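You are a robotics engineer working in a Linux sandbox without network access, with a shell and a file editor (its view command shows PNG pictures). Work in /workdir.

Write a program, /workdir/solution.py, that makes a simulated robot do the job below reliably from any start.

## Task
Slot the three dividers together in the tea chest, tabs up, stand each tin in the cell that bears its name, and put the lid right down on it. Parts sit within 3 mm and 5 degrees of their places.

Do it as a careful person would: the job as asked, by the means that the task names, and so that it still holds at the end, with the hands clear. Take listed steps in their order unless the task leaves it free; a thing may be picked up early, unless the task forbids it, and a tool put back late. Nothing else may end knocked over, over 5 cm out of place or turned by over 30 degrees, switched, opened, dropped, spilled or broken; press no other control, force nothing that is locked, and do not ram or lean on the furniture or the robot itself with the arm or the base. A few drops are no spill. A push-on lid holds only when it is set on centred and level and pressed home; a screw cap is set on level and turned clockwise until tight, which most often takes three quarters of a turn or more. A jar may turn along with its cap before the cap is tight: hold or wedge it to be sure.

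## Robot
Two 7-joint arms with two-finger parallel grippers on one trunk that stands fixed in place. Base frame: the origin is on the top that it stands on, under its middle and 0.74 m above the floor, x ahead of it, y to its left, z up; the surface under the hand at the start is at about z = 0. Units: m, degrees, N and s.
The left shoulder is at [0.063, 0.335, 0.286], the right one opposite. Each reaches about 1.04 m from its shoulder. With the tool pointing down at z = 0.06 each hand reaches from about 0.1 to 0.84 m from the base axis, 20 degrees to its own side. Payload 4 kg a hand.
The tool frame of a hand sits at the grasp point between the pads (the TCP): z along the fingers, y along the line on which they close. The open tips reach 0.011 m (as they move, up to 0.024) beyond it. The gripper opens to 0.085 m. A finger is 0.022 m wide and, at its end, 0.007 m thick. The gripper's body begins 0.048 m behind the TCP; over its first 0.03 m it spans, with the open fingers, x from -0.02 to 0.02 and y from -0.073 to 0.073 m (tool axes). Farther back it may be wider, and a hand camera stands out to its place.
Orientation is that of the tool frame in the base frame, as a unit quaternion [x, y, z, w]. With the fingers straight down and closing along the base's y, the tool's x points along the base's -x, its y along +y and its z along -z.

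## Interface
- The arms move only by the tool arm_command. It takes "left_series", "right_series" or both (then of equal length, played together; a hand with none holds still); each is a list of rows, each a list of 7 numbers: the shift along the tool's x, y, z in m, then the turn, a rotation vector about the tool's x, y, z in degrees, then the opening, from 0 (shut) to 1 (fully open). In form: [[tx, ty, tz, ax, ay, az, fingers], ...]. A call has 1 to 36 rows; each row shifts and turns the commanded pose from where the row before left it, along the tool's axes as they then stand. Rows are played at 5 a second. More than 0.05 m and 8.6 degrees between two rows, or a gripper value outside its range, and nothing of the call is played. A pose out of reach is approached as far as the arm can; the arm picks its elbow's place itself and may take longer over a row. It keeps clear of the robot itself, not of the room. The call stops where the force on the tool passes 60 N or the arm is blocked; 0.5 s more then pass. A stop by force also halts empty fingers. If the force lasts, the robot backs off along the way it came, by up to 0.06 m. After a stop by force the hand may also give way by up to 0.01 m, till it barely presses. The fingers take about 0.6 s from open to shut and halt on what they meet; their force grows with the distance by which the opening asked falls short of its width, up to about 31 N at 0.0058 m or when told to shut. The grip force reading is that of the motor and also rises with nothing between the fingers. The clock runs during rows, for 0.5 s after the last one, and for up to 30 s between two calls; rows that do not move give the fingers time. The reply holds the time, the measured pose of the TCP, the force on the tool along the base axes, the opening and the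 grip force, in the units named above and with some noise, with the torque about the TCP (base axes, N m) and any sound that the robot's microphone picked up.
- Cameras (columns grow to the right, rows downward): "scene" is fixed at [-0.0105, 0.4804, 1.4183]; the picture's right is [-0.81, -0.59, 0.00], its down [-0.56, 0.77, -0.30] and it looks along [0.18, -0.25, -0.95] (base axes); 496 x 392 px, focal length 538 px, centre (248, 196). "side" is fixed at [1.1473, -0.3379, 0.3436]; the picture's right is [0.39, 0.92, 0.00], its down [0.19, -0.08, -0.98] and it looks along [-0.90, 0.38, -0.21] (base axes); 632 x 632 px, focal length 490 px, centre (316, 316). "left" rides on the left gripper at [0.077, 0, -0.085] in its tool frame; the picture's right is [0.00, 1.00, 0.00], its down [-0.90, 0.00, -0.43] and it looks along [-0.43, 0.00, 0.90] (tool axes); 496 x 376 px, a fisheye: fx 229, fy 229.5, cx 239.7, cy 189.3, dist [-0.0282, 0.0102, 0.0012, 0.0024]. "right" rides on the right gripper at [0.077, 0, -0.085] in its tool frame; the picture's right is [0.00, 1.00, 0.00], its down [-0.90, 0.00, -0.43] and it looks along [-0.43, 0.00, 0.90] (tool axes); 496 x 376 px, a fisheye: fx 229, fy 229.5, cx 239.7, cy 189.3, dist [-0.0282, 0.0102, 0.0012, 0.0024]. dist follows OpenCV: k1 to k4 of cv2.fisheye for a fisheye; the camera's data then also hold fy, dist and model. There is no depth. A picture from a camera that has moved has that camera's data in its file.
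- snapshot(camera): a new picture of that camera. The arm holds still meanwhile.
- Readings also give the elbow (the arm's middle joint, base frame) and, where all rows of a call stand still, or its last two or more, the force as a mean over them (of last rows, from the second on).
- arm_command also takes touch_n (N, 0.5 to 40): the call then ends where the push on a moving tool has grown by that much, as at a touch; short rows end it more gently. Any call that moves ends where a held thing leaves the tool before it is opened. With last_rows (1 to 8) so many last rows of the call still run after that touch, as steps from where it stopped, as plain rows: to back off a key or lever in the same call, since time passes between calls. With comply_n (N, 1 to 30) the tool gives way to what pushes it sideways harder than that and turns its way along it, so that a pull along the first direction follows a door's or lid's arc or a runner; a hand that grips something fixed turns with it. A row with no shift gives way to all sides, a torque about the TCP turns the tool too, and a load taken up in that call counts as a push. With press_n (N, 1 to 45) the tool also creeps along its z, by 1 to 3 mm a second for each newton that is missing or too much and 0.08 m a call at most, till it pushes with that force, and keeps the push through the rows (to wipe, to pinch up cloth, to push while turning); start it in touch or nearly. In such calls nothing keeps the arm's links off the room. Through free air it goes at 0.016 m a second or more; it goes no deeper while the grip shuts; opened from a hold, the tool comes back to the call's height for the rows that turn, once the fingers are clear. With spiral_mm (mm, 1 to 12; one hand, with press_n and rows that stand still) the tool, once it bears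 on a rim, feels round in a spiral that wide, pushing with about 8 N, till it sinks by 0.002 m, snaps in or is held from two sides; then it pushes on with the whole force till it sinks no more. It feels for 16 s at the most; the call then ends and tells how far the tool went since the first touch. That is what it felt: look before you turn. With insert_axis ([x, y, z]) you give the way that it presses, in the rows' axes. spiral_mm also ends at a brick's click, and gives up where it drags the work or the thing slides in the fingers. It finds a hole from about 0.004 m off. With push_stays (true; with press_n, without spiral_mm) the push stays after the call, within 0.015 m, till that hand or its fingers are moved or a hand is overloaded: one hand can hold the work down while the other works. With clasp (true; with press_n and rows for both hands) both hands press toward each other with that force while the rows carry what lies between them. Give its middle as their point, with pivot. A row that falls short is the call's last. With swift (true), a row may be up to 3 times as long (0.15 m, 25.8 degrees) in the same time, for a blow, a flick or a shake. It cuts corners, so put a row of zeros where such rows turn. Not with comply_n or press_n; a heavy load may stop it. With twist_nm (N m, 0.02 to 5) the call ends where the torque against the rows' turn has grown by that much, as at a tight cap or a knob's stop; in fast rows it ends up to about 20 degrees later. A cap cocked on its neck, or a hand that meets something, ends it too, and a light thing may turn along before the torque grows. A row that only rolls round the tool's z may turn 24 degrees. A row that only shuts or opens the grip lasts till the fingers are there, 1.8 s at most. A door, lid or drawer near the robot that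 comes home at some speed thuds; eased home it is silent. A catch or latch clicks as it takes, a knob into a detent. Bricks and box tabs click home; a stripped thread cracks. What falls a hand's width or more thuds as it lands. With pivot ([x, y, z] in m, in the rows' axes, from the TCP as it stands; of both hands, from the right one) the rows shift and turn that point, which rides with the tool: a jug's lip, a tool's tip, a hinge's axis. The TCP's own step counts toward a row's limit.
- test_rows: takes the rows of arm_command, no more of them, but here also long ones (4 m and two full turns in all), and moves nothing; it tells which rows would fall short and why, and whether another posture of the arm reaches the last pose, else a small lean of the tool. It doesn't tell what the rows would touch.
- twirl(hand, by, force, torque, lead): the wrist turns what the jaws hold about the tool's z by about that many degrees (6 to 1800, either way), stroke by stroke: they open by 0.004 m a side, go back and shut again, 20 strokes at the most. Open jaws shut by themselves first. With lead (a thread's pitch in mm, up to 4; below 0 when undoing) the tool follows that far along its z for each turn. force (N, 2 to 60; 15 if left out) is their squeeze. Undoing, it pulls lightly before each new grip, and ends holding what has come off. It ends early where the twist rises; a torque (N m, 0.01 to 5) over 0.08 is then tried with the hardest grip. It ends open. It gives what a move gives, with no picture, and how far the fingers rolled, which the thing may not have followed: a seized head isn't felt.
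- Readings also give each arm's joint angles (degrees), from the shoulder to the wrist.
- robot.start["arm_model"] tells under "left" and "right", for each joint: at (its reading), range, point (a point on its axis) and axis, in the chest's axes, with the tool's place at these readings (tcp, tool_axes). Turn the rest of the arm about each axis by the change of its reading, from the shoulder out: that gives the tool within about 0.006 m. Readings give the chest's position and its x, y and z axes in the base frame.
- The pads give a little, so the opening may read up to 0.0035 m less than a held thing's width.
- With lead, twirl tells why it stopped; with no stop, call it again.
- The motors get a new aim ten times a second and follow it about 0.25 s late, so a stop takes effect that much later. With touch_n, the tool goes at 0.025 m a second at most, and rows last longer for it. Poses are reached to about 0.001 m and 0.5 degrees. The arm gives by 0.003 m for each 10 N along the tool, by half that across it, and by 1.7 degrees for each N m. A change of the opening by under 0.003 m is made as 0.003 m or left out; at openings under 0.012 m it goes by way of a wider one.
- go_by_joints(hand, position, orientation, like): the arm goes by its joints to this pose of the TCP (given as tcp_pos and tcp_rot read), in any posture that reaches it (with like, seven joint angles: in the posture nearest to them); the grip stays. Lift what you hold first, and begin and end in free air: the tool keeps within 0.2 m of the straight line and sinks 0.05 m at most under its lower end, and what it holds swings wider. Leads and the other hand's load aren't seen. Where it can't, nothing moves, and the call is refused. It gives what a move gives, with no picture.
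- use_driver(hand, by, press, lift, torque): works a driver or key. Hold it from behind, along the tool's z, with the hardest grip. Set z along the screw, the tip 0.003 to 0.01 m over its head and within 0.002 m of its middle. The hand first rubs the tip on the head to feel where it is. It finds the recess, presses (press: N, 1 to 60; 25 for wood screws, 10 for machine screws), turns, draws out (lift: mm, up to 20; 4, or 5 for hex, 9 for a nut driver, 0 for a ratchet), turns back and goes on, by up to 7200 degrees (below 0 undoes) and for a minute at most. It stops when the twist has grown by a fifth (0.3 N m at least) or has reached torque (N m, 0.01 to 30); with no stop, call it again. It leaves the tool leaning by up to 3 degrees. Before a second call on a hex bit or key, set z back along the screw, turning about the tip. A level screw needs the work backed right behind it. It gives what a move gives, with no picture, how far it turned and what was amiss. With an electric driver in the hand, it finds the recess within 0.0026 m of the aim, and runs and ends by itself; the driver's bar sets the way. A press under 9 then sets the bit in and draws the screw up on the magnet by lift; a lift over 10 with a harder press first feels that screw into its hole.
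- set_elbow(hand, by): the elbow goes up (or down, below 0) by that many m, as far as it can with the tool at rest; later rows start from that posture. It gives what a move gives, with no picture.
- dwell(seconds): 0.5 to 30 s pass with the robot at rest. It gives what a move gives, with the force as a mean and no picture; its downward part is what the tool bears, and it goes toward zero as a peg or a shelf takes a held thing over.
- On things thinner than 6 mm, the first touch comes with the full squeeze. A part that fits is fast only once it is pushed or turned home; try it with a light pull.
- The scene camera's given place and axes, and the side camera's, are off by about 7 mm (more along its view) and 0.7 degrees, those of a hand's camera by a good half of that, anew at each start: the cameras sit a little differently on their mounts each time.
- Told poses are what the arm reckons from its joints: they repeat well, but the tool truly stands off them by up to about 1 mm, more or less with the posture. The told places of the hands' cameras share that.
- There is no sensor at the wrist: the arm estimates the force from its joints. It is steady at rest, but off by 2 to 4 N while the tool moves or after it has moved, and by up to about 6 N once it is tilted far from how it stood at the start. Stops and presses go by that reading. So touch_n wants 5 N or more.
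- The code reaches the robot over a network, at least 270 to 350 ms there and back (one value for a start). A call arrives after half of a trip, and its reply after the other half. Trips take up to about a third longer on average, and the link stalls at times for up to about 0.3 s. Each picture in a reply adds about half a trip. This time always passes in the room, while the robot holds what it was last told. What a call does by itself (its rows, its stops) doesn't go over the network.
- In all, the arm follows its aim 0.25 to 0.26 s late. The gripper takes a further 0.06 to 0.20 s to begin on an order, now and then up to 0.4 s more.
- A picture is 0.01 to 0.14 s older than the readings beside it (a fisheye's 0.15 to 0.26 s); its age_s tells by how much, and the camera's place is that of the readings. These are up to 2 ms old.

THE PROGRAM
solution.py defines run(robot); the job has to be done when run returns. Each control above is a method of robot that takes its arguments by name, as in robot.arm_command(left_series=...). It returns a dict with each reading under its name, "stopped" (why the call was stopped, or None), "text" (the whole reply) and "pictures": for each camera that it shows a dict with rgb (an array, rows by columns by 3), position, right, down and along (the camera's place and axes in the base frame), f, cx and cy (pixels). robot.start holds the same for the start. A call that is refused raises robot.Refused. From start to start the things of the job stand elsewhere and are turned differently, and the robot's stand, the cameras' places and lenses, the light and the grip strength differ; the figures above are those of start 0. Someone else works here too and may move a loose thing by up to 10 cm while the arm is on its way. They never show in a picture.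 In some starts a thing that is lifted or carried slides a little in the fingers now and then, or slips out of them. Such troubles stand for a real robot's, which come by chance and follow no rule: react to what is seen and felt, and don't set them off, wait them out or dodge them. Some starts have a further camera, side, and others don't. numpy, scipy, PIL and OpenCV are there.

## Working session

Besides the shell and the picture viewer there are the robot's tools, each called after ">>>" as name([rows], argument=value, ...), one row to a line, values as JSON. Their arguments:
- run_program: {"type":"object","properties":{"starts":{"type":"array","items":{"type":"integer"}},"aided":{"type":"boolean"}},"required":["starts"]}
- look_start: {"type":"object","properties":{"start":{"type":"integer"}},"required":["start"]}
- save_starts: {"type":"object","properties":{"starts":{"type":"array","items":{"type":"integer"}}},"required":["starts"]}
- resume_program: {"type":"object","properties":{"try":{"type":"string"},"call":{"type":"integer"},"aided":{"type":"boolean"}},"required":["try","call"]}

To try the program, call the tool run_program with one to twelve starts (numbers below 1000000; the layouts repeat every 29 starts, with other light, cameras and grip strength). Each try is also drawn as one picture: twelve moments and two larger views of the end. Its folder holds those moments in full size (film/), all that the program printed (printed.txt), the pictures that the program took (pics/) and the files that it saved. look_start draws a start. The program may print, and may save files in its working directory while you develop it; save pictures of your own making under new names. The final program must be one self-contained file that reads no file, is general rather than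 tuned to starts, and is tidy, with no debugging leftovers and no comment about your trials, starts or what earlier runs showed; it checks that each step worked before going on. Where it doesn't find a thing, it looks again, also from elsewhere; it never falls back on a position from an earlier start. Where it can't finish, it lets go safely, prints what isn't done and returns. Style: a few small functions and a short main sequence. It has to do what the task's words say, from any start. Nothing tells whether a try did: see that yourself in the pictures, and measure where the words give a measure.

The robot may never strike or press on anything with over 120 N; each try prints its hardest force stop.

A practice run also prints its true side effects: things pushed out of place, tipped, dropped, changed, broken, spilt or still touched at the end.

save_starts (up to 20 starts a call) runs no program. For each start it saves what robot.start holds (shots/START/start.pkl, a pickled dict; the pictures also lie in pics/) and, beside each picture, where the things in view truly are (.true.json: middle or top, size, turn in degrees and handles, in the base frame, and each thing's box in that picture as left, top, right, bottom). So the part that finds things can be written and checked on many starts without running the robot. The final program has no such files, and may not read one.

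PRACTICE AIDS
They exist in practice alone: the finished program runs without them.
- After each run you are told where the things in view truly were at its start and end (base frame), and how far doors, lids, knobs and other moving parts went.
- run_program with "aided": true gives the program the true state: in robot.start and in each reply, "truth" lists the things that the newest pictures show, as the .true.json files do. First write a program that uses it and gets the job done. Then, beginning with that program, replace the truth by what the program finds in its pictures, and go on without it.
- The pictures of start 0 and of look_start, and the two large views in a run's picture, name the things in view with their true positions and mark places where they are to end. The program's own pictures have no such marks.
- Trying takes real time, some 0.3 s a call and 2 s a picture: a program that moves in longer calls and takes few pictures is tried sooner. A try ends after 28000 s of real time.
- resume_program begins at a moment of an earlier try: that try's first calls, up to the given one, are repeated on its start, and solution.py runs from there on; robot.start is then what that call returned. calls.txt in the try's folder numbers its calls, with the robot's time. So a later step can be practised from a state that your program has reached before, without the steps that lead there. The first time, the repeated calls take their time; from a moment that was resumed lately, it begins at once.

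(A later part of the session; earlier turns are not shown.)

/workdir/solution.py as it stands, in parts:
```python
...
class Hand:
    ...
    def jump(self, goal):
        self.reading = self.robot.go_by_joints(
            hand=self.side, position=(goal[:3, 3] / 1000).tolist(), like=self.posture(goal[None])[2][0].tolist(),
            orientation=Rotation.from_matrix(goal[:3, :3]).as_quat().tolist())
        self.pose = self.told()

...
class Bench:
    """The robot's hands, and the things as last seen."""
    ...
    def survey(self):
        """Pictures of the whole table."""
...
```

>>> resume_program(try="006_start5", call=41, aided=true)

```text
start 5: the program ran to its end; ended at 219 s after 44 calls; force stops 0; side effects: tc under is still touched; picture: runs/008_start5/film.png
truly, at the start (base frame, m): tea chest middle [0.308, -0.011, 0.027], turned 86.0 degrees; mint tin middle [0.348, 0.27, 0.031], turned 119.0 degrees; assam tin middle [0.475, 0.244, 0.031], turned -17.0 degrees; earl grey tin middle [0.157, 0.098, 0.031], turned -81.0 degrees; lemon tin middle [0.485, 0.039, 0.031], turned -44.0 degrees; rooibos tin middle [0.366, 0.184, 0.031], turned 89.0 degrees; breakfast tin middle [0.468, 0.457, 0.031], turned -100.0 degrees; twin tab divider middle [0.312, -0.227, 0.035], turned 171.0 degrees; long divider middle [0.319, -0.182, 0.035], turned 171.0 degrees; middle tab divider middle [0.305, -0.271, 0.035], turned 171.0 degrees; tea chest lid middle [0.38, -0.387, 0.028], turned 0.0 degrees; divider stand middle [0.312, -0.227, 0.011], turned 81.0 degrees
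truly, at the end (base frame, m): tea chest middle [0.308, -0.009, 0.027], turned 86.0 degrees; mint tin middle [0.348, 0.27, 0.031], turned 119.0 degrees; assam tin middle [0.475, 0.244, 0.031], turned -17.0 degrees; earl grey tin middle [0.157, 0.098, 0.031], turned -81.0 degrees; lemon tin middle [0.485, 0.039, 0.031], turned -44.0 degrees; rooibos tin middle [0.366, 0.184, 0.031], turned 89.0 degrees; breakfast tin middle [0.468, 0.457, 0.031], turned -100.0 degrees; twin tab divider middle [0.304, -0.066, 0.092], turned 176.0 degrees; long divider middle [0.319, -0.182, 0.035], turned 171.0 degrees; middle tab divider middle [0.305, -0.271, 0.035], turned 171.0 degrees; tea chest lid middle [0.38, -0.387, 0.028], turned 0.0 degrees; divider stand middle [0.312, -0.227, 0.011], turned 81.0 degrees; mug middle [0.06, -0.55, 0.048], turned -140.0 degrees
5] w4.7 q [ 34  41 -35  94  28  53 104]  
#73 snap left
    measure chest 0.95 [307.89 -10.63  -0.05   0.16   0.06  86.05] true [307. -11.] z0 yaw 86.0 tilt 0 (0.5s)
#74 snap right
    measure chest 0.93 [307.84 -12.41  -0.66   0.08   0.11  85.85] true [307. -11.] z0 yaw 86.0 tilt 0 (0.4s)
    measure_load twin tab divider 0.88 in hand [ 0.2  -0.03  0.12  0.03 -0.51  0.08] true [305. -69.] z57 yaw 176.0 tilt 0 (0.2s)
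    offset_from [-2.2   0.58 46.88  0.22  0.35  0.05] (1.1s)
#75 t202 L arm 11 [331.5 -70.7 100.5] F [-1.4, 0.5, -0.2] w4.7 q [ 35  42 -34  95  30  52 103] {'touch_n': 6} !! stopped in row 10 (left hand): the force on the tool changed by as much as was asked; the commanded pose now lies on the row's line, as far along as the tool got
#76 snap left
    measure chest 0.95 [307.84 -11.06   0.14   0.17   0.13  86.09] true [307. -11.] z0 yaw 86.0 tilt 0 (0.6s)
#77 snap right
    measure chest 0.92 [307.85 -12.4   -0.62   0.08   0.09  85.86] true [307. -11.] z0 yaw 86.0 tilt 0 (0.4s)
    measure_load twin tab divider 0.88 in hand [ 0.59 -0.01 -0.1  -0.05 -0.74  0.08] true [305. -69.] z45 yaw 176.0 tilt 0 (0.2s)
    offset_from [-2.08  0.25 35.44  0.17  0.51  0.03] (1.3s)
#78 t206 L arm 5 [332.3 -70.7 120.2] F [-0.6, -1.8, 0.9] w4.7 q [ 34  41 -36  94  28  55 105]  
=========== trial 0 -2.2
#79 t209 L arm 7 [330.4 -68.4 111.2] F [1.4, -1.0, 0.9] w4.7 q [ 34  41 -36  95  28  54 104]  
#80 snap left
    measure chest 0.95 [308.13 -11.03   0.47   0.11   0.08  86.07] true [307. -11.] z0 yaw 86.0 tilt 0 (0.6s)
#81 snap right
    measure chest 0.92 [307.84 -12.41  -0.63   0.09   0.08  85.86] true [307. -11.] z0 yaw 86.0 tilt 0 (0.4s)
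    measure_load twin tab divider 0.89 in hand [ 0.71 -0.02  0.22 -0.14 -0.76  0.09] true [304. -67.] z57 yaw 176.0 tilt 0 (0.2s)
    offset_from [-0.62 -2.08 46.99  0.16 -0.19  0.08] (1.3s)
#82 t214 L arm 11 [330.1 -69.3  97.5] F [-1.4, -2.1, 1.1] w4.7 q [ 34  42 -35  96  29  51 104] {'touch_n': 6} 
#83 snap left
    measure chest 0.95 [307.91 -10.71   0.21   0.15   0.04  86.09] true [307. -11.] z0 yaw 86.0 tilt 0 (0.6s)
#84 snap right
    measure chest 0.92 [307.84 -12.3   -0.68   0.08   0.12  85.85] true [307. -11.] z0 yaw 86.0 tilt 0 (0.5s)
    measure_load twin tab divider 0.84 in hand [ 0.63 -0.11 -0.18 -0.42 -0.8   0.07] true [303. -68.] z42 yaw 176.0 tilt 1 (0.3s)
    offset_from [-0.01 -0.51 32.54  0.78 -0.43  0.  ] (1.5s)
#85 t218 L arm 5 [330.7 -68.1 117.6] F [1.0, -1.2, -0.6] w4.7 q [ 33  41 -36  94  28  54 105]
```

```bash
cd /workdir; grep -v snap runs/008_start5/printed.txt | cut -c1-170
```

```text
    measure chest 0.95 [308.52 -10.22   0.21   0.15   0.03  86.32] true [308. -11.] z0 yaw 86.0 tilt 0 (0.5s)
    measure chest 0.92 [308.23 -11.74  -0.53   0.13   0.06  86.11] true [308. -11.] z0 yaw 86.0 tilt 0 (0.4s)
    measure_load twin tab divider 0.91 in hand [ 0.    0.01  0.01 -0.01  0.2  -0.  ] true [304. -68.] z57 yaw 176.0 tilt 0 (0.2s)
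    offset_from [ 0.24  0.1  46.87  0.46  0.34  0.08] (1.2s)
=========== trial 0.8 0
#44 t151 L arm 4 [330.5 -69.7 111.5] F [-0.1, -0.9, 2.6] w4.7 q [ 33  42 -36  94  28  54 104]  
    measure chest 0.95 [308.27 -10.32   0.14   0.17   0.05  86.32] true [308. -11.] z0 yaw 86.0 tilt 0 (0.4s)
    measure chest 0.92 [308.22 -11.71  -0.55   0.14   0.06  86.11] true [308. -11.] z0 yaw 86.0 tilt 0 (0.3s)
    measure_load twin tab divider 0.91 in hand [ 0.05 -0.01  0.01 -0.07  0.19 -0.  ] true [303. -68.] z57 yaw 176.0 tilt 0 (0.2s)
    offset_from [ 0.37 -0.14 46.94  0.08  0.12  0.07] (1.0s)
#47 t156 L arm 11 [330.3 -69.8  96.9] F [0.3, -0.5, 0.9] w4.7 q [ 34  43 -36  95  30  52 103] {'touch_n': 6} 
    measure chest 0.95 [308.63  -9.95   0.21   0.11   0.01  86.32] true [308. -11.] z0 yaw 86.0 tilt 0 (0.5s)
    measure chest 0.92 [308.26 -11.7   -0.54   0.13   0.04  86.1 ] true [308. -11.] z0 yaw 86.0 tilt 0 (0.4s)
    measure_load twin tab divider 0.88 in hand [ 0.37 -0.07 -0.09 -0.22  0.03  0.03] true [303. -68.] z42 yaw 176.0 tilt 0 (0.2s)
    offset_from [ 0.33  0.05 32.15  0.21 -0.07  0.11] (1.1s)
#50 t160 L arm 5 [330.2 -70.5 116.8] F [1.0, -0.7, 1.1] w4.7 q [ 33  42 -37  93  28  56 104]  
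=========== trial -0.8 0
#51 t162 L arm 5 [330.6 -70.3 111.4] F [0.1, 1.0, 1.0] w4.7 q [ 33  42 -36  93  28  55 104]  
    measure chest 0.95 [308.47 -10.33   0.12   0.15   0.    86.33] true [308. -11.] z0 yaw 86.0 tilt 0 (0.4s)
    measure chest 0.92 [308.32 -11.8   -0.5    0.12   0.02  86.08] true [308. -11.] z0 yaw 86.0 tilt 0 (0.3s)
    measure_load twin tab divider 0.90 in hand [-0.09 -0.02 -0.12 -0.05  0.28  0.01] true [304. -69.] z57 yaw 176.0 tilt 1 (0.2s)
    offset_from [ 0.27  0.09 46.8  -0.31  0.03  0.1 ] (1.0s)
#54 t167 L arm 11 [330.9 -69.8  96.5] F [0.2, -1.5, 1.7] w4.7 q [ 34  43 -36  94  30  53 103] {'touch_n': 6} 
    measure chest 0.95 [308.57 -10.42   0.26   0.12   0.09  86.3 ] true [308. -11.] z0 yaw 86.0 tilt 0 (0.5s)
    measure chest 0.92 [308.23 -11.76  -0.52   0.17   0.05  86.1 ] true [308. -11.] z0 yaw 86.0 tilt 0 (0.5s)
    measure_load twin tab divider 0.86 in hand [ 0.34 -0.05 -0.11 -0.21  0.05  0.02] true [304. -68.] z42 yaw 176.0 tilt 1 (0.3s)
    offset_from [ 0.04 -0.15 31.8  -0.22 -0.17  0.14] (1.3s)
#57 t171 L arm 5 [330.4 -70.3 116.8] F [0.5, -0.9, -0.1] w4.7 q [ 33  42 -37  93  28  56 104]  
=========== trial 1.5 0
#58 t173 L arm 5 [329.2 -69.7 111.3] F [-1.1, -1.2, 0.3] w4.7 q [ 34  42 -35  94  28  55 105]  
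    measure chest 0.95 [308.5  -10.31   0.25   0.1    0.09  86.31] true [308. -11.] z0 yaw 86.0 tilt 0 (0.6s)
    measure chest 0.92 [308.23 -11.71  -0.59   0.13   0.07  86.11] true [308. -11.] z0 yaw 86.0 tilt 0 (0.6s)
    measure_load twin tab divider 0.82 in hand [ 0.06 -0.03  0.2  -0.11  0.24  0.03] true [302. -68.] z57 yaw 176.0 tilt 1 (0.2s)
    offset_from [ 1.77 -0.21 46.9  -0.33 -0.01  0.14] (1.5s)
#61 t179 L arm 11 [330.3 -70.1  97.9] F [1.5, -0.1, 4.5] w4.7 q [ 34  43 -35  94  28  53 104] {'touch_n': 6} 
    measure chest 0.95 [308.35 -10.23   0.29   0.14  -0.02  86.3 ] true [308. -11.] z0 yaw 86.0 tilt 0 (0.6s)
    measure chest 0.93 [308.21 -11.73  -0.55   0.13   0.06  86.11] true [308. -11.] z0 yaw 86.0 tilt 0 (0.4s)
    measure_load twin tab divider 0.87 in hand [ 0.43 -0.03 -0.3  -0.17 -0.84 -0.04] true [303. -68.] z42 yaw 176.0 tilt 1 (0.2s)
    offset_from [ 1.34 -0.01 33.57 -0.19 -1.37  0.09] (1.2s)
#64 t183 L arm 5 [329.2 -69.9 116.2] F [0.0, -1.8, 0.8] w4.7 q [ 34  41 -36  93  27  55 105]  
=========== trial 0 1.5
#65 t185 L arm 6 [328.8 -71.3 110.2] F [-0.9, -0.3, -0.7] w4.7 q [ 35  41 -35  95  29  53 104]  
    measure chest 0.95 [308.35 -10.23   0.37   0.09  -0.03  86.36] true [308. -11.] z0 yaw 86.0 tilt 0 (0.6s)
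    measure chest 0.91 [308.12 -11.58  -0.64   0.13   0.11  86.15] true [308. -11.] z0 yaw 86.0 tilt 0 (0.4s)
    measure_load twin tab divider 0.86 in hand [ 0.17 -0.06  0.08 -0.16 -0.53  0.02] true [302. -69.] z55 yaw 176.0 tilt 0 (0.2s)
    offset_from [ 1.4   1.44 45.16  0.31  0.59 -0.39] (1.2s)
#68 t191 L arm 11 [329.5 -70.7  95.5] F [-0.5, -0.5, -0.2] w4.7 q [ 35  42 -34  96  30  51 103] {'touch_n': 6} 
    measure chest 0.96 [308.06 -10.5    0.18   0.13   0.08  86.29] true [308. -11.] z0 yaw 86.0 tilt 0 (0.4s)
    measure chest 0.92 [308.17 -11.85  -0.56   0.13   0.08  86.06] true [308. -11.] z0 yaw 86.0 tilt 0 (0.5s)
    measure_load twin tab divider 0.90 in hand [ 0.7  -0.01  0.04  0.04 -0.78  0.15] true [303. -69.] z40 yaw 176.0 tilt 0 (0.2s)
    offset_from [ 0.2   0.56 30.66 -0.13  0.51 -0.07] (1.2s)
#71 t195 L arm 5 [328.8 -71.4 114.9] F [-0.3, -1.5, 0.9] w4.7 q [ 35  40 -35  95  29  54 104]  
=========== trial -2 0
#72 t197 L arm 5 [332.1 -71.  111.8] F [-0.6, -0.3, 0.5] w4.7 q [ 34  41 -35  94  28  53 104]  
    measure chest 0.95 [307.89 -10.63  -0.05   0.16   0.06  86.05] true [307. -11.] z0 yaw 86.0 tilt 0 (0.5s)
    measure chest 0.93 [307.84 -12.41  -0.66   0.08   0.11  85.85] true [307. -11.] z0 yaw 86.0 tilt 0 (0.4s)
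    measure_load twin tab divider 0.88 in hand [ 0.2  -0.03  0.12  0.03 -0.51  0.08] true [305. -69.] z57 yaw 176.0 tilt 0 (0.2s)
    offset_from [-2.2   0.58 46.88  0.22  0.35  0.05] (1.1s)
#75 t202 L arm 11 [331.5 -70.7 100.5] F [-1.4, 0.5, -0.2] w4.7 q [ 35  42 -34  95  30  52 103] {'touch_n': 6} !! stopped in row 10 (left hand): the force on the tool chan
    measure chest 0.95 [307.84 -11.06   0.14   0.17   0.13  86.09] true [307. -11.] z0 yaw 86.0 tilt 0 (0.6s)
    measure chest 0.92 [307.85 -12.4   -0.62   0.08   0.09  85.86] true [307. -11.] z0 yaw 86.0 tilt 0 (0.4s)
    measure_load twin tab divider 0.88 in hand [ 0.59 -0.01 -0.1  -0.05 -0.74  0.08] true [305. -69.] z45 yaw 176.0 tilt 0 (0.2s)
    offset_from [-2.08  0.25 35.44  0.17  0.51  0.03] (1.3s)
#78 t206 L arm 5 [332.3 -70.7 120.2] F [-0.6, -1.8, 0.9] w4.7 q [ 34  41 -36  94  28  55 105]  
=========== trial 0 -2.2
#79 t209 L arm 7 [330.4 -68.4 111.2] F [1.4, -1.0, 0.9] w4.7 q [ 34  41 -36  95  28  54 104]  
    measure chest 0.95 [308.13 -11.03   0.47   0.11   0.08  86.07] true [307. -11.] z0 yaw 86.0 tilt 0 (0.6s)
    measure chest 0.92 [307.84 -12.41  -0.63   0.09   0.08  85.86] true [307. -11.] z0 yaw 86.0 tilt 0 (0.4s)
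    measure_load twin tab divider 0.89 in hand [ 0.71 -0.02  0.22 -0.14 -0.76  0.09] true [304. -67.] z57 yaw 176.0 tilt 0 (0.2s)
    offset_from [-0.62 -2.08 46.99  0.16 -0.19  0.08] (1.3s)
#82 t214 L arm 11 [330.1 -69.3  97.5] F [-1.4, -2.1, 1.1] w4.7 q [ 34  42 -35  96  29  51 104] {'touch_n': 6} 
    measure chest 0.95 [307.91 -10.71   0.21   0.15   0.04  86.09] true [307. -11.] z0 yaw 86.0 tilt 0 (0.6s)
    measure chest 0.92 [307.84 -12.3   -0.68   0.08   0.12  85.85] true [307. -11.] z0 yaw 86.0 tilt 0 (0.5s)
    measure_load twin tab divider 0.84 in hand [ 0.63 -0.11 -0.18 -0.42 -0.8   0.07] true [303. -68.] z42 yaw 176.0 tilt 1 (0.3s)
    offset_from [-0.01 -0.51 32.54  0.78 -0.43  0.  ] (1.5s)
#85 t218 L arm 5 [330.7 -68.1 117.6] F [1.0, -1.2, -0.6] w4.7 q [ 33  41 -36  94  28  54 105]  
```

```bash
cd /workdir; (cat src/[a-z]_*.py; cat <<'EOF'
def _run(robot):
    bench = Bench(robot)
    for hand in bench.hands:
        hand.jump(hand.rest)
    bench.survey()
EOF
) > solution.py
```

```text
(no output)
```

>>> run_program(starts=[29,31,32,37,40,41,43,45,50,55,56,38], aided=true)

```text
start 29: the program ran to its end; ended at 33 s after 11 calls; force stops 0; side effects: none; picture: runs/009_start29/film.png
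truly, at the start (base frame, m): tea chest middle [0.267, 0.061, 0.027], turned 86.0 degrees; mint tin middle [0.07, 0.437, 0.031], turned -166.0 degrees; assam tin middle [0.364, 0.367, 0.031], turned 121.0 degrees; earl grey tin middle [0.124, 0.124, 0.031], turned -140.0 degrees; lemon tin middle [0.447, 0.256, 0.031], turned -176.0 degrees; rooibos tin middle [0.186, 0.281, 0.031], turned -58.0 degrees; breakfast tin middle [0.409, 0.481, 0.031], turned -148.0 degrees; twin tab divider middle [0.246, -0.149, 0.035], turned 178.0 degrees; long divider middle [0.247, -0.104, 0.035], turned 178.0 degrees; middle tab divider middle [0.244, -0.194, 0.035], turned 178.0 degrees; tea chest lid middle [0.322, -0.343, 0.028], turned 166.0 degrees; divider stand middle [0.246, -0.149, 0.011], turned 88.0 degrees
truly, at the end (base frame, m): tea chest middle [0.267, 0.061, 0.027], turned 86.0 degrees; mint tin middle [0.07, 0.437, 0.031], turned -166.0 degrees; assam tin middle [0.364, 0.367, 0.031], turned 121.0 degrees; earl grey tin middle [0.124, 0.124, 0.031], turned -140.0 degrees; lemon tin middle [0.447, 0.256, 0.031], turned -176.0 degrees; rooibos tin middle [0.186, 0.281, 0.031], turned -58.0 degrees; breakfast tin middle [0.409, 0.481, 0.031], turned -148.0 degrees; twin tab divider middle [0.246, -0.149, 0.035], turned 178.0 degrees; long divider middle [0.247, -0.104, 0.035], turned 178.0 degrees; middle tab divider middle [0.244, -0.194, 0.035], turned 178.0 degrees; tea chest lid middle [0.322, -0.343, 0.028], turned 166.0 degrees; mug middle [0.01, -0.5, 0.048], turned -140.0 degrees
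#1 t8 L go_ 0 [399.6 499.7 270.1] F [0.4, 0.5, 0.3] w85.2 q [-25  12   2 100  -1  68   2]  
#2 t16 R go_ 0 [ 399.2 -500.1  269.4] F [0.6, 1.5, -0.2] w85.2 q [-25  12   2 100  -1  68   2]  
#3 t20 L arm 14 [430.  130.1 270.2] F [0.6, 0.8, -0.8] w85.2 q [ 13  19 -21  92   7  70 -15]  
#4 snap left
#5 t24 L arm 14 [400.4 498.7 271.2] F [1.1, 0.5, -0.5] w85.2 q [-25  12   2 100   0  68   2]  
#6 snap left
#7 t28 R arm 14 [ 430.6 -129.6  269.3] F [0.4, -1.3, 0.5] w85.2 q [ 14  19 -19  92   7  70 -15]  
#8 snap right
#9 t32 R arm 14 [ 399.3 -500.5  269.6] F [0.8, 2.4, 0.4] w85.2 q [-26  12   2 100   0  68   2]  
#10 snap right
#11 snap scene

start 31: the program ran to its end; ended at 34 s after 11 calls; force stops 0; side effects: none; picture: runs/009_start31/film.png
truly, at the start (base frame, m): tea chest middle [0.263, -0.025, 0.027], turned -171.0 degrees; mint tin middle [0.169, 0.451, 0.031], turned 41.0 degrees; assam tin middle [0.424, 0.278, 0.031], turned -58.0 degrees; earl grey tin middle [0.027, 0.111, 0.031], turned 95.0 degrees; lemon tin middle [0.366, 0.192, 0.031], turned 115.0 degrees; rooibos tin middle [0.271, 0.217, 0.031], turned 13.0 degrees; breakfast tin middle [0.265, 0.329, 0.031], turned 91.0 degrees; twin tab divider middle [0.246, -0.214, 0.035], turned 174.0 degrees; long divider middle [0.25, -0.17, 0.035], turned 174.0 degrees; middle tab divider middle [0.242, -0.259, 0.035], turned 174.0 degrees; tea chest lid middle [0.328, -0.44, 0.028], turned -133.0 degrees; divider stand middle [0.246, -0.214, 0.011], turned 84.0 degrees
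truly, at the end (base frame, m): tea chest middle [0.263, -0.025, 0.027], turned -171.0 degrees; mint tin middle [0.169, 0.451, 0.031], turned 41.0 degrees; assam tin middle [0.424, 0.278, 0.031], turned -58.0 degrees; earl grey tin middle [0.027, 0.111, 0.031], turned 95.0 degrees; lemon tin middle [0.366, 0.192, 0.031], turned 115.0 degrees; rooibos tin middle [0.271, 0.217, 0.031], turned 13.0 degrees; breakfast tin middle [0.265, 0.329, 0.031], turned 91.0 degrees; twin tab divider middle [0.246, -0.214, 0.035], turned 174.0 degrees; long divider middle [0.25, -0.17, 0.035], turned 174.0 degrees; middle tab divider middle [0.242, -0.259, 0.035], turned 174.0 degrees; tea chest lid middle [0.328, -0.44, 0.028], turned -133.0 degrees; divider stand middle [0.246, -0.214, 0.011], turned 84.0 degrees; mug middle [0.01, -0.55, 0.048], turned -140.0 degrees; mug middle [0.01, 0.55, 0.048], turned -140.0 degrees
#1 t9 L go_ 0 [399.9 500.2 269.6] F [0.6, 2.5, 0.6] w85.1 q [-24  12   3 100  -1  68   2]  
#2 t17 R go_ 0 [ 400.2 -500.3  270. ] F [0.8, 0.6, 1.0] w85.1 q [-26  12   1 100   0  68   2]  
#3 t20 L arm 14 [429.4 129.5 270.2] F [1.1, 3.4, -0.5] w85.1 q [ 13  19 -21  92   7  70 -16]  
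#4 snap left
#5 t25 L arm 14 [401.4 499.4 269.7] F [1.3, 1.5, -0.1] w85.1 q [-25  12   2 100  -1  68   3]  
#6 snap left
#7 t29 R arm 14 [ 429.5 -129.6  268.3] F [1.0, -0.6, 1.4] w85.1 q [ 14  19 -20  92   7  70 -15]  
#8 snap right
#9 t33 R arm 14 [ 400.6 -501.1  269.6] F [3.0, 1.1, 2.0] w85.1 q [-24  12   3  99  -1  68   3]  
#10 snap right
#11 snap scene

start 32: the program ran to its end; ended at 33 s after 11 calls; force stops 0; side effects: none; picture: runs/009_start32/film.png
truly, at the start (base frame, m): tea chest middle [0.288, -0.065, 0.027], turned -80.0 degrees; mint tin middle [0.468, -0.45, 0.031], turned 123.0 degrees; assam tin middle [0.282, -0.266, 0.031], turned 178.0 degrees; earl grey tin middle [0.46, -0.227, 0.031], turned -60.0 degrees; lemon tin middle [0.191, -0.249, 0.031], turned -34.0 degrees; rooibos tin middle [0.553, -0.292, 0.031], turned -66.0 degrees; breakfast tin middle [0.247, -0.415, 0.031], turned 45.0 degrees; twin tab divider middle [0.296, 0.148, 0.035], turned 1.0 degrees; long divider middle [0.297, 0.103, 0.035], turned 1.0 degrees; middle tab divider middle [0.296, 0.193, 0.035], turned 1.0 degrees; tea chest lid middle [0.295, 0.385, 0.028], turned 62.0 degrees; mug middle [0.59, -0.6, 0.048], turned 40.0 degrees; divider stand middle [0.296, 0.148, 0.011], turned -89.0 degrees
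truly, at the end (base frame, m): tea chest middle [0.288, -0.065, 0.027], turned -80.0 degrees; mint tin middle [0.468, -0.45, 0.031], turned 123.0 degrees; assam tin middle [0.282, -0.266, 0.031], turned 178.0 degrees; earl grey tin middle [0.46, -0.227, 0.031], turned -60.0 degrees; lemon tin middle [0.191, -0.249, 0.031], turned -34.0 degrees; rooibos tin middle [0.553, -0.292, 0.031], turned -66.0 degrees; breakfast tin middle [0.247, -0.415, 0.031], turned 45.0 degrees; twin tab divider middle [0.296, 0.148, 0.035], turned 1.0 degrees; long divider middle [0.297, 0.103, 0.035], turned 1.0 degrees; middle tab divider middle [0.296, 0.193, 0.035], turned 1.0 degrees; tea chest lid middle [0.295, 0.385, 0.028], turned 62.0 degrees; mug middle [0.59, 0.5, 0.048], turned 40.0 degrees; mug middle [0.59, -0.6, 0.048], turned 40.0 degrees
#1 t8 L go_ 0 [399.9 500.6 269.7] F [-1.3, -0.4, -0.1] w85.3 q [-24  12   3 100  -1  68   2]  
#2 t16 R go_ 0 [ 400.  -499.7  269.7] F [0.9, -0.3, -2.6] w85.3 q [-25  12   2 100   0  68   2]  
#3 t20 L arm 14 [429.4 128.9 270.3] F [0.3, 0.8, -0.1] w85.3 q [ 13  19 -21  92   7  70 -15]  
#4 snap left
#5 t24 L arm 14 [398.9 500.2 271.5] F [-0.2, -0.3, -1.5] w85.3 q [-25  12   2 100   0  68   2]  
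#6 snap left
#7 t28 R arm 14 [ 430.6 -129.9  269.8] F [1.2, 0.8, -1.4] w85.3 q [ 14  19 -19  92   7  70 -15]  
#8 snap right
#9 t32 R arm 14 [ 401.  -498.6  269.1] F [1.7, 0.0, -1.7] w85.3 q [-24  12   3 100  -1  68   3]  
#10 snap right
#11 snap scene

start 37: the program ran to its end; ended at 34 s after 11 calls; force stops 0; side effects: none; picture: runs/009_start37/film.png
truly, at the start (base frame, m): tea chest middle [0.316, -0.029, 0.027], turned 145.0 degrees; mint tin middle [0.177, 0.328, 0.031], turned -57.0 degrees; assam tin middle [0.476, 0.312, 0.031], turned 90.0 degrees; earl grey tin middle [0.124, 0.15, 0.031], turned 158.0 degrees; lemon tin middle [0.338, 0.183, 0.031], turned 53.0 degrees; rooibos tin middle [0.296, 0.306, 0.031], turned -122.0 degrees; breakfast tin middle [0.281, 0.492, 0.031], turned 3.0 degrees; twin tab divider middle [0.368, -0.276, 0.035], turned 179.0 degrees; long divider middle [0.368, -0.231, 0.035], turned 179.0 degrees; middle tab divider middle [0.367, -0.321, 0.035], turned 179.0 degrees; tea chest lid middle [0.278, -0.504, 0.028], turned -149.0 degrees; divider stand middle [0.368, -0.276, 0.011], turned 89.0 degrees
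truly, at the end (base frame, m): tea chest middle [0.316, -0.029, 0.027], turned 145.0 degrees; mint tin middle [0.177, 0.328, 0.031], turned -57.0 degrees; assam tin middle [0.476, 0.312, 0.031], turned 90.0 degrees; earl grey tin middle [0.124, 0.15, 0.031], turned 158.0 degrees; lemon tin middle [0.338, 0.183, 0.031], turned 53.0 degrees; rooibos tin middle [0.296, 0.306, 0.031], turned -122.0 degrees; breakfast tin middle [0.281, 0.492, 0.031], turned 3.0 degrees; twin tab divider middle [0.368, -0.276, 0.035], turned 179.0 degrees; long divider middle [0.368, -0.231, 0.035], turned 179.0 degrees; middle tab divider middle [0.367, -0.321, 0.035], turned 179.0 degrees; tea chest lid middle [0.278, -0.504, 0.028], turned -149.0 degrees; divider stand middle [0.368, -0.276, 0.011], turned 89.0 degrees; mug middle [0.01, 0.5, 0.048], turned -140.0 degrees
#1 t8 L go_ 0 [400.5 499.8 269.9] F [-1.2, 2.2, 0.7] w85.1 q [-28  12  -2 100   1  68   1]  
#2 t17 R go_ 0 [ 399.7 -499.6  270. ] F [0.9, 2.2, -1.3] w85.1 q [-24  12   3 100   0  68   2]  
#3 t20 L arm 14 [430.6 130.  270.8] F [-0.1, 1.4, 0.6] w85.1 q [ 12  19 -22  92   8  70 -16]  
#4 snap left
#5 t24 L arm 14 [402.7 499.6 268.6] F [0.2, -0.8, -0.2] w85.1 q [-26  12   0 100   0  68   2]  
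#6 snap left
#7 t29 R arm 14 [ 432.7 -130.4  270.5] F [1.1, 0.3, 0.4] w85.1 q [ 12  19 -21  92   7  70 -15]  
#8 snap right
#9 t33 R arm 14 [ 398.2 -500.4  272.6] F [-0.2, 1.6, -1.5] w85.1 q [-25  11   2 100   0  68   2]  
#10 snap right
#11 snap scene

start 40: the program ran to its end; ended at 33 s after 11 calls; force stops 0; side effects: none; picture: runs/009_start40/film.png
truly, at the start (base frame, m): tea chest middle [0.349, 0.006, 0.027], turned 77.0 degrees; mint tin middle [0.335, 0.295, 0.031], turned 171.0 degrees; assam tin middle [0.288, 0.189, 0.031], turned -178.0 degrees; earl grey tin middle [0.186, 0.105, 0.031], turned 4.0 degrees; lemon tin middle [0.371, 0.19, 0.031], turned 98.0 degrees; rooibos tin middle [0.045, 0.193, 0.031], turned -161.0 degrees; breakfast tin middle [0.515, 0.276, 0.031], turned -139.0 degrees; twin tab divider middle [0.248, -0.229, 0.035], turned 163.0 degrees; long divider middle [0.261, -0.186, 0.035], turned 163.0 degrees; middle tab divider middle [0.235, -0.272, 0.035], turned 163.0 degrees; tea chest lid middle [0.27, -0.455, 0.028], turned -50.0 degrees; divider stand middle [0.248, -0.229, 0.011], turned 73.0 degrees
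truly, at the end (base frame, m): tea chest middle [0.349, 0.006, 0.027], turned 77.0 degrees; mint tin middle [0.335, 0.295, 0.031], turned 171.0 degrees; assam tin middle [0.288, 0.189, 0.031], turned -178.0 degrees; earl grey tin middle [0.186, 0.105, 0.031], turned 4.0 degrees; lemon tin middle [0.371, 0.19, 0.031], turned 98.0 degrees; rooibos tin middle [0.045, 0.193, 0.031], turned -161.0 degrees; breakfast tin middle [0.515, 0.276, 0.031], turned -139.0 degrees; twin tab divider middle [0.248, -0.229, 0.035], turned 163.0 degrees; long divider middle [0.261, -0.186, 0.035], turned 163.0 degrees; middle tab divider middle [0.235, -0.272, 0.035], turned 163.0 degrees; tea chest lid middle [0.27, -0.455, 0.028], turned -50.0 degrees; mug middle [0.06, 0.55, 0.048], turned -140.0 degrees; mug middle [0.06, -0.55, 0.048], turned -140.0 degrees; divider stand middle [0.248, -0.229, 0.011], turned 73.0 degrees
#1 t8 L go_ 0 [399.7 500.1 270. ] F [-1.6, 0.0, -1.3] w85.1 q [-25  12   3 100  -1  68   2]  
#2 t16 R go_ 0 [ 399.9 -500.6  269.8] F [0.8, 1.3, -2.2] w85.1 q [-24  12   3 100  -1  68   3]  
#3 t20 L arm 14 [429.7 129.7 269.9] F [-2.0, 0.4, -1.3] w85.1 q [ 13  19 -21  92   7  70 -15]  
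#4 snap left
#5 t24 L arm 14 [398.2 501.6 271.2] F [-1.1, -0.9, -0.3] w85.1 q [-25  12   2 100  -1  68   2]  
#6 snap left
#7 t28 R arm 14 [ 428.9 -128.8  268.4] F [0.4, -1.5, -2.4] w85.1 q [ 13  19 -21  92   7  70 -15]  
#8 snap right
#9 t32 R arm 14 [ 401.1 -498.3  270.6] F [-0.3, 1.8, -2.7] w85.1 q [-25  12   2 100   0  68   2]  
#10 snap right
#11 snap scene

start 41: the program ran to its end; ended at 34 s after 11 calls; force stops 0; side effects: none; picture: runs/009_start41/film.png
truly, at the start (base frame, m): tea chest middle [0.291, 0.033, 0.027], turned 107.0 degrees; mint tin middle [0.203, 0.401, 0.031], turned 118.0 degrees; assam tin middle [0.495, 0.265, 0.031], turned 134.0 degrees; earl grey tin middle [0.078, 0.104, 0.031], turned 148.0 degrees; lemon tin middle [0.268, 0.236, 0.031], turned -51.0 degrees; rooibos tin middle [0.125, 0.227, 0.031], turned 112.0 degrees; breakfast tin middle [0.363, 0.506, 0.031], turned 163.0 degrees; twin tab divider middle [0.202, -0.191, 0.035], turned -170.0 degrees; long divider middle [0.194, -0.147, 0.035], turned -170.0 degrees; middle tab divider middle [0.209, -0.236, 0.035], turned -170.0 degrees; tea chest lid middle [0.316, -0.398, 0.028], turned 167.0 degrees; divider stand middle [0.202, -0.191, 0.011], turned 100.0 degrees
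truly, at the end (base frame, m): tea chest middle [0.291, 0.033, 0.027], turned 107.0 degrees; mint tin middle [0.203, 0.401, 0.031], turned 118.0 degrees; assam tin middle [0.495, 0.265, 0.031], turned 134.0 degrees; earl grey tin middle [0.078, 0.104, 0.031], turned 148.0 degrees; lemon tin middle [0.268, 0.236, 0.031], turned -51.0 degrees; rooibos tin middle [0.125, 0.227, 0.031], turned 112.0 degrees; breakfast tin middle [0.363, 0.506, 0.031], turned 163.0 degrees; twin tab divider middle [0.202, -0.191, 0.035], turned -170.0 degrees; long divider middle [0.194, -0.147, 0.035], turned -170.0 degrees; middle tab divider middle [0.209, -0.236, 0.035], turned -170.0 degrees; tea chest lid middle [0.316, -0.398, 0.028], turned 167.0 degrees; mug middle [0.06, 0.55, 0.048], turned -140.0 degrees; mug middle [0.06, -0.55, 0.048], turned -140.0 degrees
#1 t9 L go_ 0 [399.5 500.1 269.7] F [1.5, -0.3, 0.3] w85.2 q [-24  12   4 100  -1  68   3]  
#2 t17 R go_ 0 [ 400.2 -500.4  270. ] F [0.0, 2.4, -0.7] w85.2 q [-24  12   3 100  -1  68   3]  
#3 t20 L arm 14 [430.4 129.9 270.5] F [1.8, -0.2, -0.3] w85.2 q [ 14  19 -20  92   7  70 -15]  
#4 snap left
#5 t25 L arm 14 [401.5 500.3 270.1] F [1.3, -3.2, -1.2] w85.2 q [-24  12   3 100  -1  68   2]  
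#6 snap left
#7 t29 R arm 14 [ 430.8 -129.5  270. ] F [-0.1, 0.6, 0.2] w85.2 q [ 13  19 -20  92   6  71 -15]  
#8 snap right
#9 t33 R arm 14 [ 402.8 -501.9  271.3] F [0.5, 2.1, 0.4] w85.2 q [-25  12   3  99  -1  68   3]  
#10 snap right
#11 snap scene

start 43: the program ran to its end; ended at 33 s after 11 calls; force stops 0; side effects: none; picture: runs/009_start43/film.png
truly, at the start (base frame, m): tea chest middle [0.341, -0.004, 0.027], turned 168.0 degrees; mint tin middle [0.136, 0.39, 0.031], turned 81.0 degrees; assam tin middle [0.456, 0.194, 0.031], turned 43.0 degrees; earl grey tin middle [0.16, 0.108, 0.031], turned -175.0 degrees; lemon tin middle [0.291, 0.174, 0.031], turned 100.0 degrees; rooibos tin middle [0.181, 0.292, 0.031], turned -1.0 degrees; breakfast tin middle [0.418, 0.431, 0.031], turned -32.0 degrees; twin tab divider middle [0.433, -0.214, 0.035], turned -173.0 degrees; long divider middle [0.427, -0.169, 0.035], turned -173.0 degrees; middle tab divider middle [0.439, -0.258, 0.035], turned -173.0 degrees; tea chest lid middle [0.414, -0.397, 0.028], turned 165.0 degrees; divider stand middle [0.433, -0.214, 0.011], turned 97.0 degrees
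truly, at the end (base frame, m): tea chest middle [0.341, -0.004, 0.027], turned 168.0 degrees; mint tin middle [0.136, 0.39, 0.031], turned 81.0 degrees; assam tin middle [0.456, 0.194, 0.031], turned 43.0 degrees; earl grey tin middle [0.16, 0.108, 0.031], turned -175.0 degrees; lemon tin middle [0.291, 0.174, 0.031], turned 100.0 degrees; rooibos tin middle [0.181, 0.292, 0.031], turned -1.0 degrees; breakfast tin middle [0.418, 0.431, 0.031], turned -32.0 degrees; twin tab divider middle [0.433, -0.214, 0.035], turned -173.0 degrees; long divider middle [0.427, -0.169, 0.035], turned -173.0 degrees; middle tab divider middle [0.439, -0.258, 0.035], turned -173.0 degrees; tea chest lid middle [0.414, -0.397, 0.028], turned 165.0 degrees; divider stand middle [0.433, -0.214, 0.011], turned 97.0 degrees; mug middle [0.06, -0.55, 0.048], turned -140.0 degrees; mug middle [0.06, 0.55, 0.048], turned -140.0 degrees
#1 t8 L go_ 0 [399.4 500.  270.3] F [1.1, -1.5, 1.2] w85.3 q [-26  12   1 100   0  68   2]  
#2 t16 R go_ 0 [ 399.7 -500.6  269.8] F [-0.7, -0.6, 0.8] w85.3 q [-26  12   2 100   0  68   2]  
#3 t20 L arm 14 [430.8 130.1 268.7] F [-0.9, 1.7, 0.0] w85.3 q [ 14  19 -20  92   7  70 -15]  
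#4 snap left
#5 t24 L arm 14 [399.2 498.9 271.6] F [-0.8, -0.4, 0.1] w85.3 q [-24  12   3 100  -1  68   2]  
#6 snap left
#7 t28 R arm 14 [ 430.6 -129.5  269.9] F [-1.2, -0.1, 0.6] w85.3 q [ 14  18 -19  92   7  70 -15]  
#8 snap right
#9 t32 R arm 14 [ 399.7 -499.4  271.7] F [-1.6, -0.5, 0.8] w85.3 q [-24  12   4 100  -1  68   3]  
#10 snap right
#11 snap scene

start 45: the program ran to its end; ended at 33 s after 11 calls; force stops 0; side effects: none; picture: runs/009_start45/film.png
truly, at the start (base frame, m): tea chest middle [0.299, 0.15, 0.027], turned -2.0 degrees; mint tin middle [0.533, -0.213, 0.031], turned -89.0 degrees; assam tin middle [0.143, -0.202, 0.031], turned -112.0 degrees; earl grey tin middle [0.499, 0.04, 0.031], turned -25.0 degrees; lemon tin middle [0.295, -0.039, 0.031], turned 11.0 degrees; rooibos tin middle [0.399, -0.135, 0.031], turned -108.0 degrees; breakfast tin middle [0.366, -0.325, 0.031], turned -140.0 degrees; twin tab divider middle [0.381, 0.383, 0.035], turned 6.0 degrees; long divider middle [0.386, 0.338, 0.035], turned 6.0 degrees; middle tab divider middle [0.376, 0.427, 0.035], turned 6.0 degrees; tea chest lid middle [0.322, 0.55, 0.028], turned -2.0 degrees; divider stand middle [0.381, 0.383, 0.011], turned -84.0 degrees
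truly, at the end (base frame, m): tea chest middle [0.299, 0.15, 0.027], turned -2.0 degrees; mint tin middle [0.533, -0.213, 0.031], turned -89.0 degrees; assam tin middle [0.143, -0.202, 0.031], turned -112.0 degrees; earl grey tin middle [0.499, 0.04, 0.031], turned -25.0 degrees; lemon tin middle [0.295, -0.039, 0.031], turned 11.0 degrees; rooibos tin middle [0.399, -0.135, 0.031], turned -108.0 degrees; breakfast tin middle [0.366, -0.325, 0.031], turned -140.0 degrees; twin tab divider middle [0.381, 0.383, 0.035], turned 6.0 degrees; long divider middle [0.386, 0.338, 0.035], turned 6.0 degrees; middle tab divider middle [0.376, 0.427, 0.035], turned 6.0 degrees; tea chest lid middle [0.322, 0.55, 0.028], turned -2.0 degrees; divider stand middle [0.381, 0.383, 0.011], turned -84.0 degrees; mug middle [0.59, -0.4, 0.048], turned 40.0 degrees; mug middle [0.59, 0.7, 0.048], turned 40.0 degrees
#1 t7 L go_ 0 [399.9 499.8 269.8] F [0.1, -0.3, 0.2] w85.3 q [-24  12   3 100   0  68   2]  
#2 t15 R go_ 0 [ 399.6 -500.1  269.9] F [1.2, 2.0, 0.9] w85.3 q [-26  12   2 100   0  68   2]  
#3 t19 L arm 14 [430.4 130.4 271.4] F [0.1, -0.9, -0.3] w85.3 q [ 13  19 -21  92   7  70 -15]  
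#4 snap left
#5 t23 L arm 14 [401.  501.3 271.9] F [2.7, -2.0, -0.4] w85.3 q [-25  12   2 100   0  68   2]  
#6 snap left
#7 t28 R arm 14 [ 430.  -129.7  269.4] F [-0.1, 0.1, 0.5] w85.3 q [ 14  19 -19  92   6  70 -14]  
#8 snap right
#9 t32 R arm 14 [ 401.2 -498.3  269.9] F [0.2, 1.5, -0.6] w85.3 q [-24  12   3 100  -1  68   2]  
#10 snap right
#11 snap scene

start 50: the program ran to its end; ended at 35 s after 11 calls; force stops 0; side effects: none; picture: runs/009_start50/film.png
truly, at the start (base frame, m): tea chest middle [0.268, 0.062, 0.027], turned -153.0 degrees; mint tin middle [0.231, -0.379, 0.031], turned 35.0 degrees; assam tin middle [0.252, -0.248, 0.031], turned -103.0 degrees; earl grey tin middle [0.373, -0.164, 0.031], turned -120.0 degrees; lemon tin middle [0.226, -0.135, 0.031], turned -137.0 degrees; rooibos tin middle [0.448, -0.326, 0.031], turned 2.0 degrees; breakfast tin middle [0.126, -0.229, 0.031], turned 81.0 degrees; twin tab divider middle [0.302, 0.286, 0.035], turned -2.0 degrees; long divider middle [0.301, 0.241, 0.035], turned -2.0 degrees; middle tab divider middle [0.304, 0.331, 0.035], turned -2.0 degrees; tea chest lid middle [0.49, 0.395, 0.028], turned 85.0 degrees; divider stand middle [0.302, 0.286, 0.011], turned -92.0 degrees; mug middle [0.59, 0.6, 0.048], turned 40.0 degrees
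truly, at the end (base frame, m): tea chest middle [0.268, 0.062, 0.027], turned -153.0 degrees; mint tin middle [0.231, -0.379, 0.031], turned 35.0 degrees; assam tin middle [0.252, -0.248, 0.031], turned -103.0 degrees; earl grey tin middle [0.373, -0.164, 0.031], turned -120.0 degrees; lemon tin middle [0.226, -0.135, 0.031], turned -137.0 degrees; rooibos tin middle [0.448, -0.326, 0.031], turned 2.0 degrees; breakfast tin middle [0.126, -0.229, 0.031], turned 81.0 degrees; twin tab divider middle [0.302, 0.286, 0.035], turned -2.0 degrees; long divider middle [0.301, 0.241, 0.035], turned -2.0 degrees; middle tab divider middle [0.304, 0.331, 0.035], turned -2.0 degrees; tea chest lid middle [0.49, 0.395, 0.028], turned 85.0 degrees; mug middle [0.59, -0.5, 0.048], turned 40.0 degrees; mug middle [0.59, 0.6, 0.048], turned 40.0 degrees; divider stand middle [0.302, 0.286, 0.011], turned -92.0 degrees
#1 t8 L go_ 0 [399.7 500.1 270. ] F [-1.1, 1.5, -1.1] w85.3 q [-28  12  -1 100   0  68   2]  
#2 t17 R go_ 0 [ 400.2 -500.1  270.2] F [0.7, -0.6, -0.8] w85.3 q [-24  12   3 100  -1  68   2]  
#3 t20 L arm 14 [429.5 129.9 269.4] F [-0.8, 1.0, -2.2] w85.3 q [ 13  19 -21  92   7  71 -16]  
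#4 snap left
#5 t25 L arm 14 [401.  501.  269.6] F [0.3, 0.9, -1.2] w85.3 q [-26  12   1 100   0  68   2]  
#6 snap left
#7 t29 R arm 14 [ 429.1 -129.4  270.3] F [0.6, -2.5, -1.4] w85.3 q [ 13  19 -20  92   7  70 -15]  
#8 snap right
#9 t33 R arm 14 [ 400.5 -498.7  269.4] F [0.3, 0.0, -0.1] w85.3 q [-25  12   2 100  -1  68   2]  
#10 snap right
#11 snap scene

start 55: the program ran to its end; ended at 33 s after 11 calls; force stops 0; side effects: none; picture: runs/009_start55/film.png
truly, at the start (base frame, m): tea chest middle [0.313, 0.142, 0.027], turned -85.0 degrees; mint tin middle [0.526, -0.167, 0.031], turned 104.0 degrees; assam tin middle [0.272, -0.184, 0.031], turned -105.0 degrees; earl grey tin middle [0.549, 0.107, 0.031], turned -63.0 degrees; lemon tin middle [0.184, -0.021, 0.031], turned -3.0 degrees; rooibos tin middle [0.484, 0.001, 0.031], turned -94.0 degrees; breakfast tin middle [0.149, -0.232, 0.031], turned -116.0 degrees; twin tab divider middle [0.406, 0.385, 0.035], turned 1.0 degrees; long divider middle [0.407, 0.34, 0.035], turned 1.0 degrees; middle tab divider middle [0.405, 0.43, 0.035], turned 1.0 degrees; tea chest lid middle [0.288, 0.599, 0.028], turned -119.0 degrees; divider stand middle [0.406, 0.385, 0.011], turned -89.0 degrees; mug middle [0.59, 0.7, 0.048], turned 40.0 degrees
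truly, at the end (base frame, m): tea chest middle [0.313, 0.142, 0.027], turned -85.0 degrees; mint tin middle [0.526, -0.167, 0.031], turned 104.0 degrees; assam tin middle [0.272, -0.184, 0.031], turned -105.0 degrees; earl grey tin middle [0.549, 0.107, 0.031], turned -63.0 degrees; lemon tin middle [0.184, -0.021, 0.031], turned -3.0 degrees; rooibos tin middle [0.484, 0.001, 0.031], turned -94.0 degrees; breakfast tin middle [0.149, -0.232, 0.031], turned -116.0 degrees; twin tab divider middle [0.406, 0.385, 0.035], turned 1.0 degrees; long divider middle [0.407, 0.34, 0.035], turned 1.0 degrees; middle tab divider middle [0.405, 0.43, 0.035], turned 1.0 degrees; tea chest lid middle [0.288, 0.599, 0.028], turned -119.0 degrees; divider stand middle [0.406, 0.385, 0.011], turned -89.0 degrees; mug middle [0.59, -0.4, 0.048], turned 40.0 degrees; mug middle [0.59, 0.7, 0.048], turned 40.0 degrees
#1 t8 L go_ 0 [399.5 499.4 270.2] F [-0.1, 0.1, -0.6] w85.2 q [-24  12   3 100   0  68   2]  
#2 t16 R go_ 0 [ 399.9 -499.7  269.9] F [0.6, -0.2, -0.1] w85.2 q [-24  12   4 100  -1  68   3]  
#3 t19 L arm 14 [430.9 130.5 270.2] F [-1.1, 1.2, -0.9] w85.2 q [ 13  19 -20  92   7  70 -15]  
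#4 snap left
#5 t24 L arm 14 [400.5 501.2 269.8] F [1.8, 0.0, -0.3] w85.2 q [-25  12   3 100  -1  68   3]  
#6 snap left
#7 t28 R arm 14 [ 430.4 -129.8  270.2] F [1.3, -0.4, -0.1] w85.2 q [ 14  19 -20  92   7  70 -15]  
#8 snap right
#9 t32 R arm 14 [ 402.4 -499.2  269.1] F [0.4, 0.8, -0.5] w85.2 q [-25  12   3 100  -1  68   3]  
#10 snap right
#11 snap scene

start 56: the program ran to its end; ended at 34 s after 11 calls; force stops 0; side effects: none; picture: runs/009_start56/film.png
truly, at the start (base frame, m): tea chest middle [0.384, -0.03, 0.027], turned 4.0 degrees; mint tin middle [0.524, -0.408, 0.031], turned 4.0 degrees; assam tin middle [0.261, -0.294, 0.031], turned 88.0 degrees; earl grey tin middle [0.449, -0.17, 0.031], turned 8.0 degrees; lemon tin middle [0.3, -0.197, 0.031], turned 99.0 degrees; rooibos tin middle [0.418, -0.277, 0.031], turned 131.0 degrees; breakfast tin middle [0.173, -0.35, 0.031], turned 57.0 degrees; twin tab divider middle [0.445, 0.151, 0.035], turned 9.0 degrees; long divider middle [0.452, 0.107, 0.035], turned 9.0 degrees; middle tab divider middle [0.439, 0.196, 0.035], turned 9.0 degrees; tea chest lid middle [0.386, 0.407, 0.028], turned -177.0 degrees; divider stand middle [0.445, 0.151, 0.011], turned -81.0 degrees; mug middle [0.59, -0.6, 0.048], turned 40.0 degrees
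truly, at the end (base frame, m): tea chest middle [0.384, -0.03, 0.027], turned 4.0 degrees; mint tin middle [0.524, -0.408, 0.031], turned 4.0 degrees; assam tin middle [0.261, -0.294, 0.031], turned 88.0 degrees; earl grey tin middle [0.449, -0.17, 0.031], turned 8.0 degrees; lemon tin middle [0.3, -0.197, 0.031], turned 99.0 degrees; rooibos tin middle [0.418, -0.277, 0.031], turned 131.0 degrees; breakfast tin middle [0.173, -0.35, 0.031], turned 57.0 degrees; twin tab divider middle [0.445, 0.151, 0.035], turned 9.0 degrees; long divider middle [0.452, 0.107, 0.035], turned 9.0 degrees; middle tab divider middle [0.439, 0.196, 0.035], turned 9.0 degrees; tea chest lid middle [0.386, 0.407, 0.028], turned -177.0 degrees; mug middle [0.59, 0.5, 0.048], turned 40.0 degrees; mug middle [0.59, -0.6, 0.048], turned 40.0 degrees; divider stand middle [0.445, 0.151, 0.011], turned -81.0 degrees
#1 t8 L go_ 0 [400.1 499.8 270.2] F [1.1, -0.8, -0.5] w85.3 q [-25  12   3 100  -1  68   2]  
#2 t16 R go_ 0 [ 400.  -499.6  270.3] F [1.4, -1.9, 1.3] w85.3 q [-27  12   0 100   0  68   2]  
#3 t19 L arm 14 [430.3 130.  269.4] F [0.4, 1.3, -0.7] w85.3 q [ 13  19 -21  92   7  70 -15]  
#4 snap left
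#5 t24 L arm 14 [400.  501.2 268.6] F [-0.3, 1.0, 0.7] w85.3 q [-26  12   2 100  -1  68   3]  
#6 snap left
#7 t28 R arm 14 [ 428.3 -130.   268.5] F [0.7, -1.8, 0.8] w85.3 q [ 13  19 -21  93   7  70 -15]  
#8 snap right
#9 t32 R arm 14 [ 401.2 -500.7  272.2] F [1.0, -0.5, 1.3] w85.3 q [-25  12   2  99   0  68   2]  
#10 snap right
#11 snap scene

start 38: the program ran to its end; ended at 33 s after 11 calls; force stops 0; side effects: none; picture: runs/009_start38/film.png
truly, at the start (base frame, m): tea chest middle [0.27, -0.057, 0.027], turned -151.0 degrees; mint tin middle [0.416, -0.432, 0.031], turned -97.0 degrees; assam tin middle [0.296, -0.363, 0.031], turned -81.0 degrees; earl grey tin middle [0.498, -0.238, 0.031], turned -174.0 degrees; lemon tin middle [0.329, -0.218, 0.031], turned 117.0 degrees; rooibos tin middle [0.431, -0.357, 0.031], turned -79.0 degrees; breakfast tin middle [0.198, -0.371, 0.031], turned -70.0 degrees; twin tab divider middle [0.385, 0.159, 0.035], turned -23.0 degrees; long divider middle [0.367, 0.117, 0.035], turned -23.0 degrees; middle tab divider middle [0.402, 0.2, 0.035], turned -23.0 degrees; tea chest lid middle [0.249, 0.356, 0.028], turned 12.0 degrees; mug middle [0.59, -0.6, 0.048], turned 40.0 degrees; divider stand middle [0.385, 0.159, 0.011], turned -113.0 degrees
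truly, at the end (base frame, m): tea chest middle [0.27, -0.057, 0.027], turned -151.0 degrees; mint tin middle [0.416, -0.432, 0.031], turned -97.0 degrees; assam tin middle [0.296, -0.363, 0.031], turned -81.0 degrees; earl grey tin middle [0.498, -0.238, 0.031], turned -174.0 degrees; lemon tin middle [0.329, -0.218, 0.031], turned 117.0 degrees; rooibos tin middle [0.431, -0.357, 0.031], turned -79.0 degrees; breakfast tin middle [0.198, -0.371, 0.031], turned -70.0 degrees; twin tab divider middle [0.385, 0.159, 0.035], turned -23.0 degrees; long divider middle [0.367, 0.117, 0.035], turned -23.0 degrees; middle tab divider middle [0.402, 0.2, 0.035], turned -23.0 degrees; tea chest lid middle [0.249, 0.356, 0.028], turned 12.0 degrees; mug middle [0.59, 0.5, 0.048], turned 40.0 degrees; mug middle [0.59, -0.6, 0.048], turned 40.0 degrees; divider stand middle [0.385, 0.159, 0.011], turned -113.0 degrees
#1 t8 L go_ 0 [400.3 500.1 270.1] F [1.2, -1.0, 0.7] w85.2 q [-25  12   2 100   0  68   2]  
#2 t16 R go_ 0 [ 400.6 -500.2  269.6] F [-1.7, -0.7, -0.6] w85.2 q [-26  12   1 100   0  68   2]  
#3 t20 L arm 14 [430.9 129.7 269.8] F [0.2, -0.4, -0.1] w85.2 q [ 14  19 -19  92   6  70 -15]  
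#4 snap left
#5 t24 L arm 14 [399.3 500.4 271.6] F [0.4, -0.5, 0.4] w85.2 q [-24  12   4 100  -1  68   3]  
#6 snap left
#7 t28 R arm 14 [ 429.  -129.8  268.8] F [0.3, -1.9, 0.1] w85.2 q [ 14  19 -20  92   7  70 -15]  
#8 snap right
#9 t32 R arm 14 [ 398.2 -498.4  269. ] F [0.8, 0.3, 0.2] w85.2 q [-24  12   3 100  -1  68   3]  
#10 snap right
#11 snap scene
```

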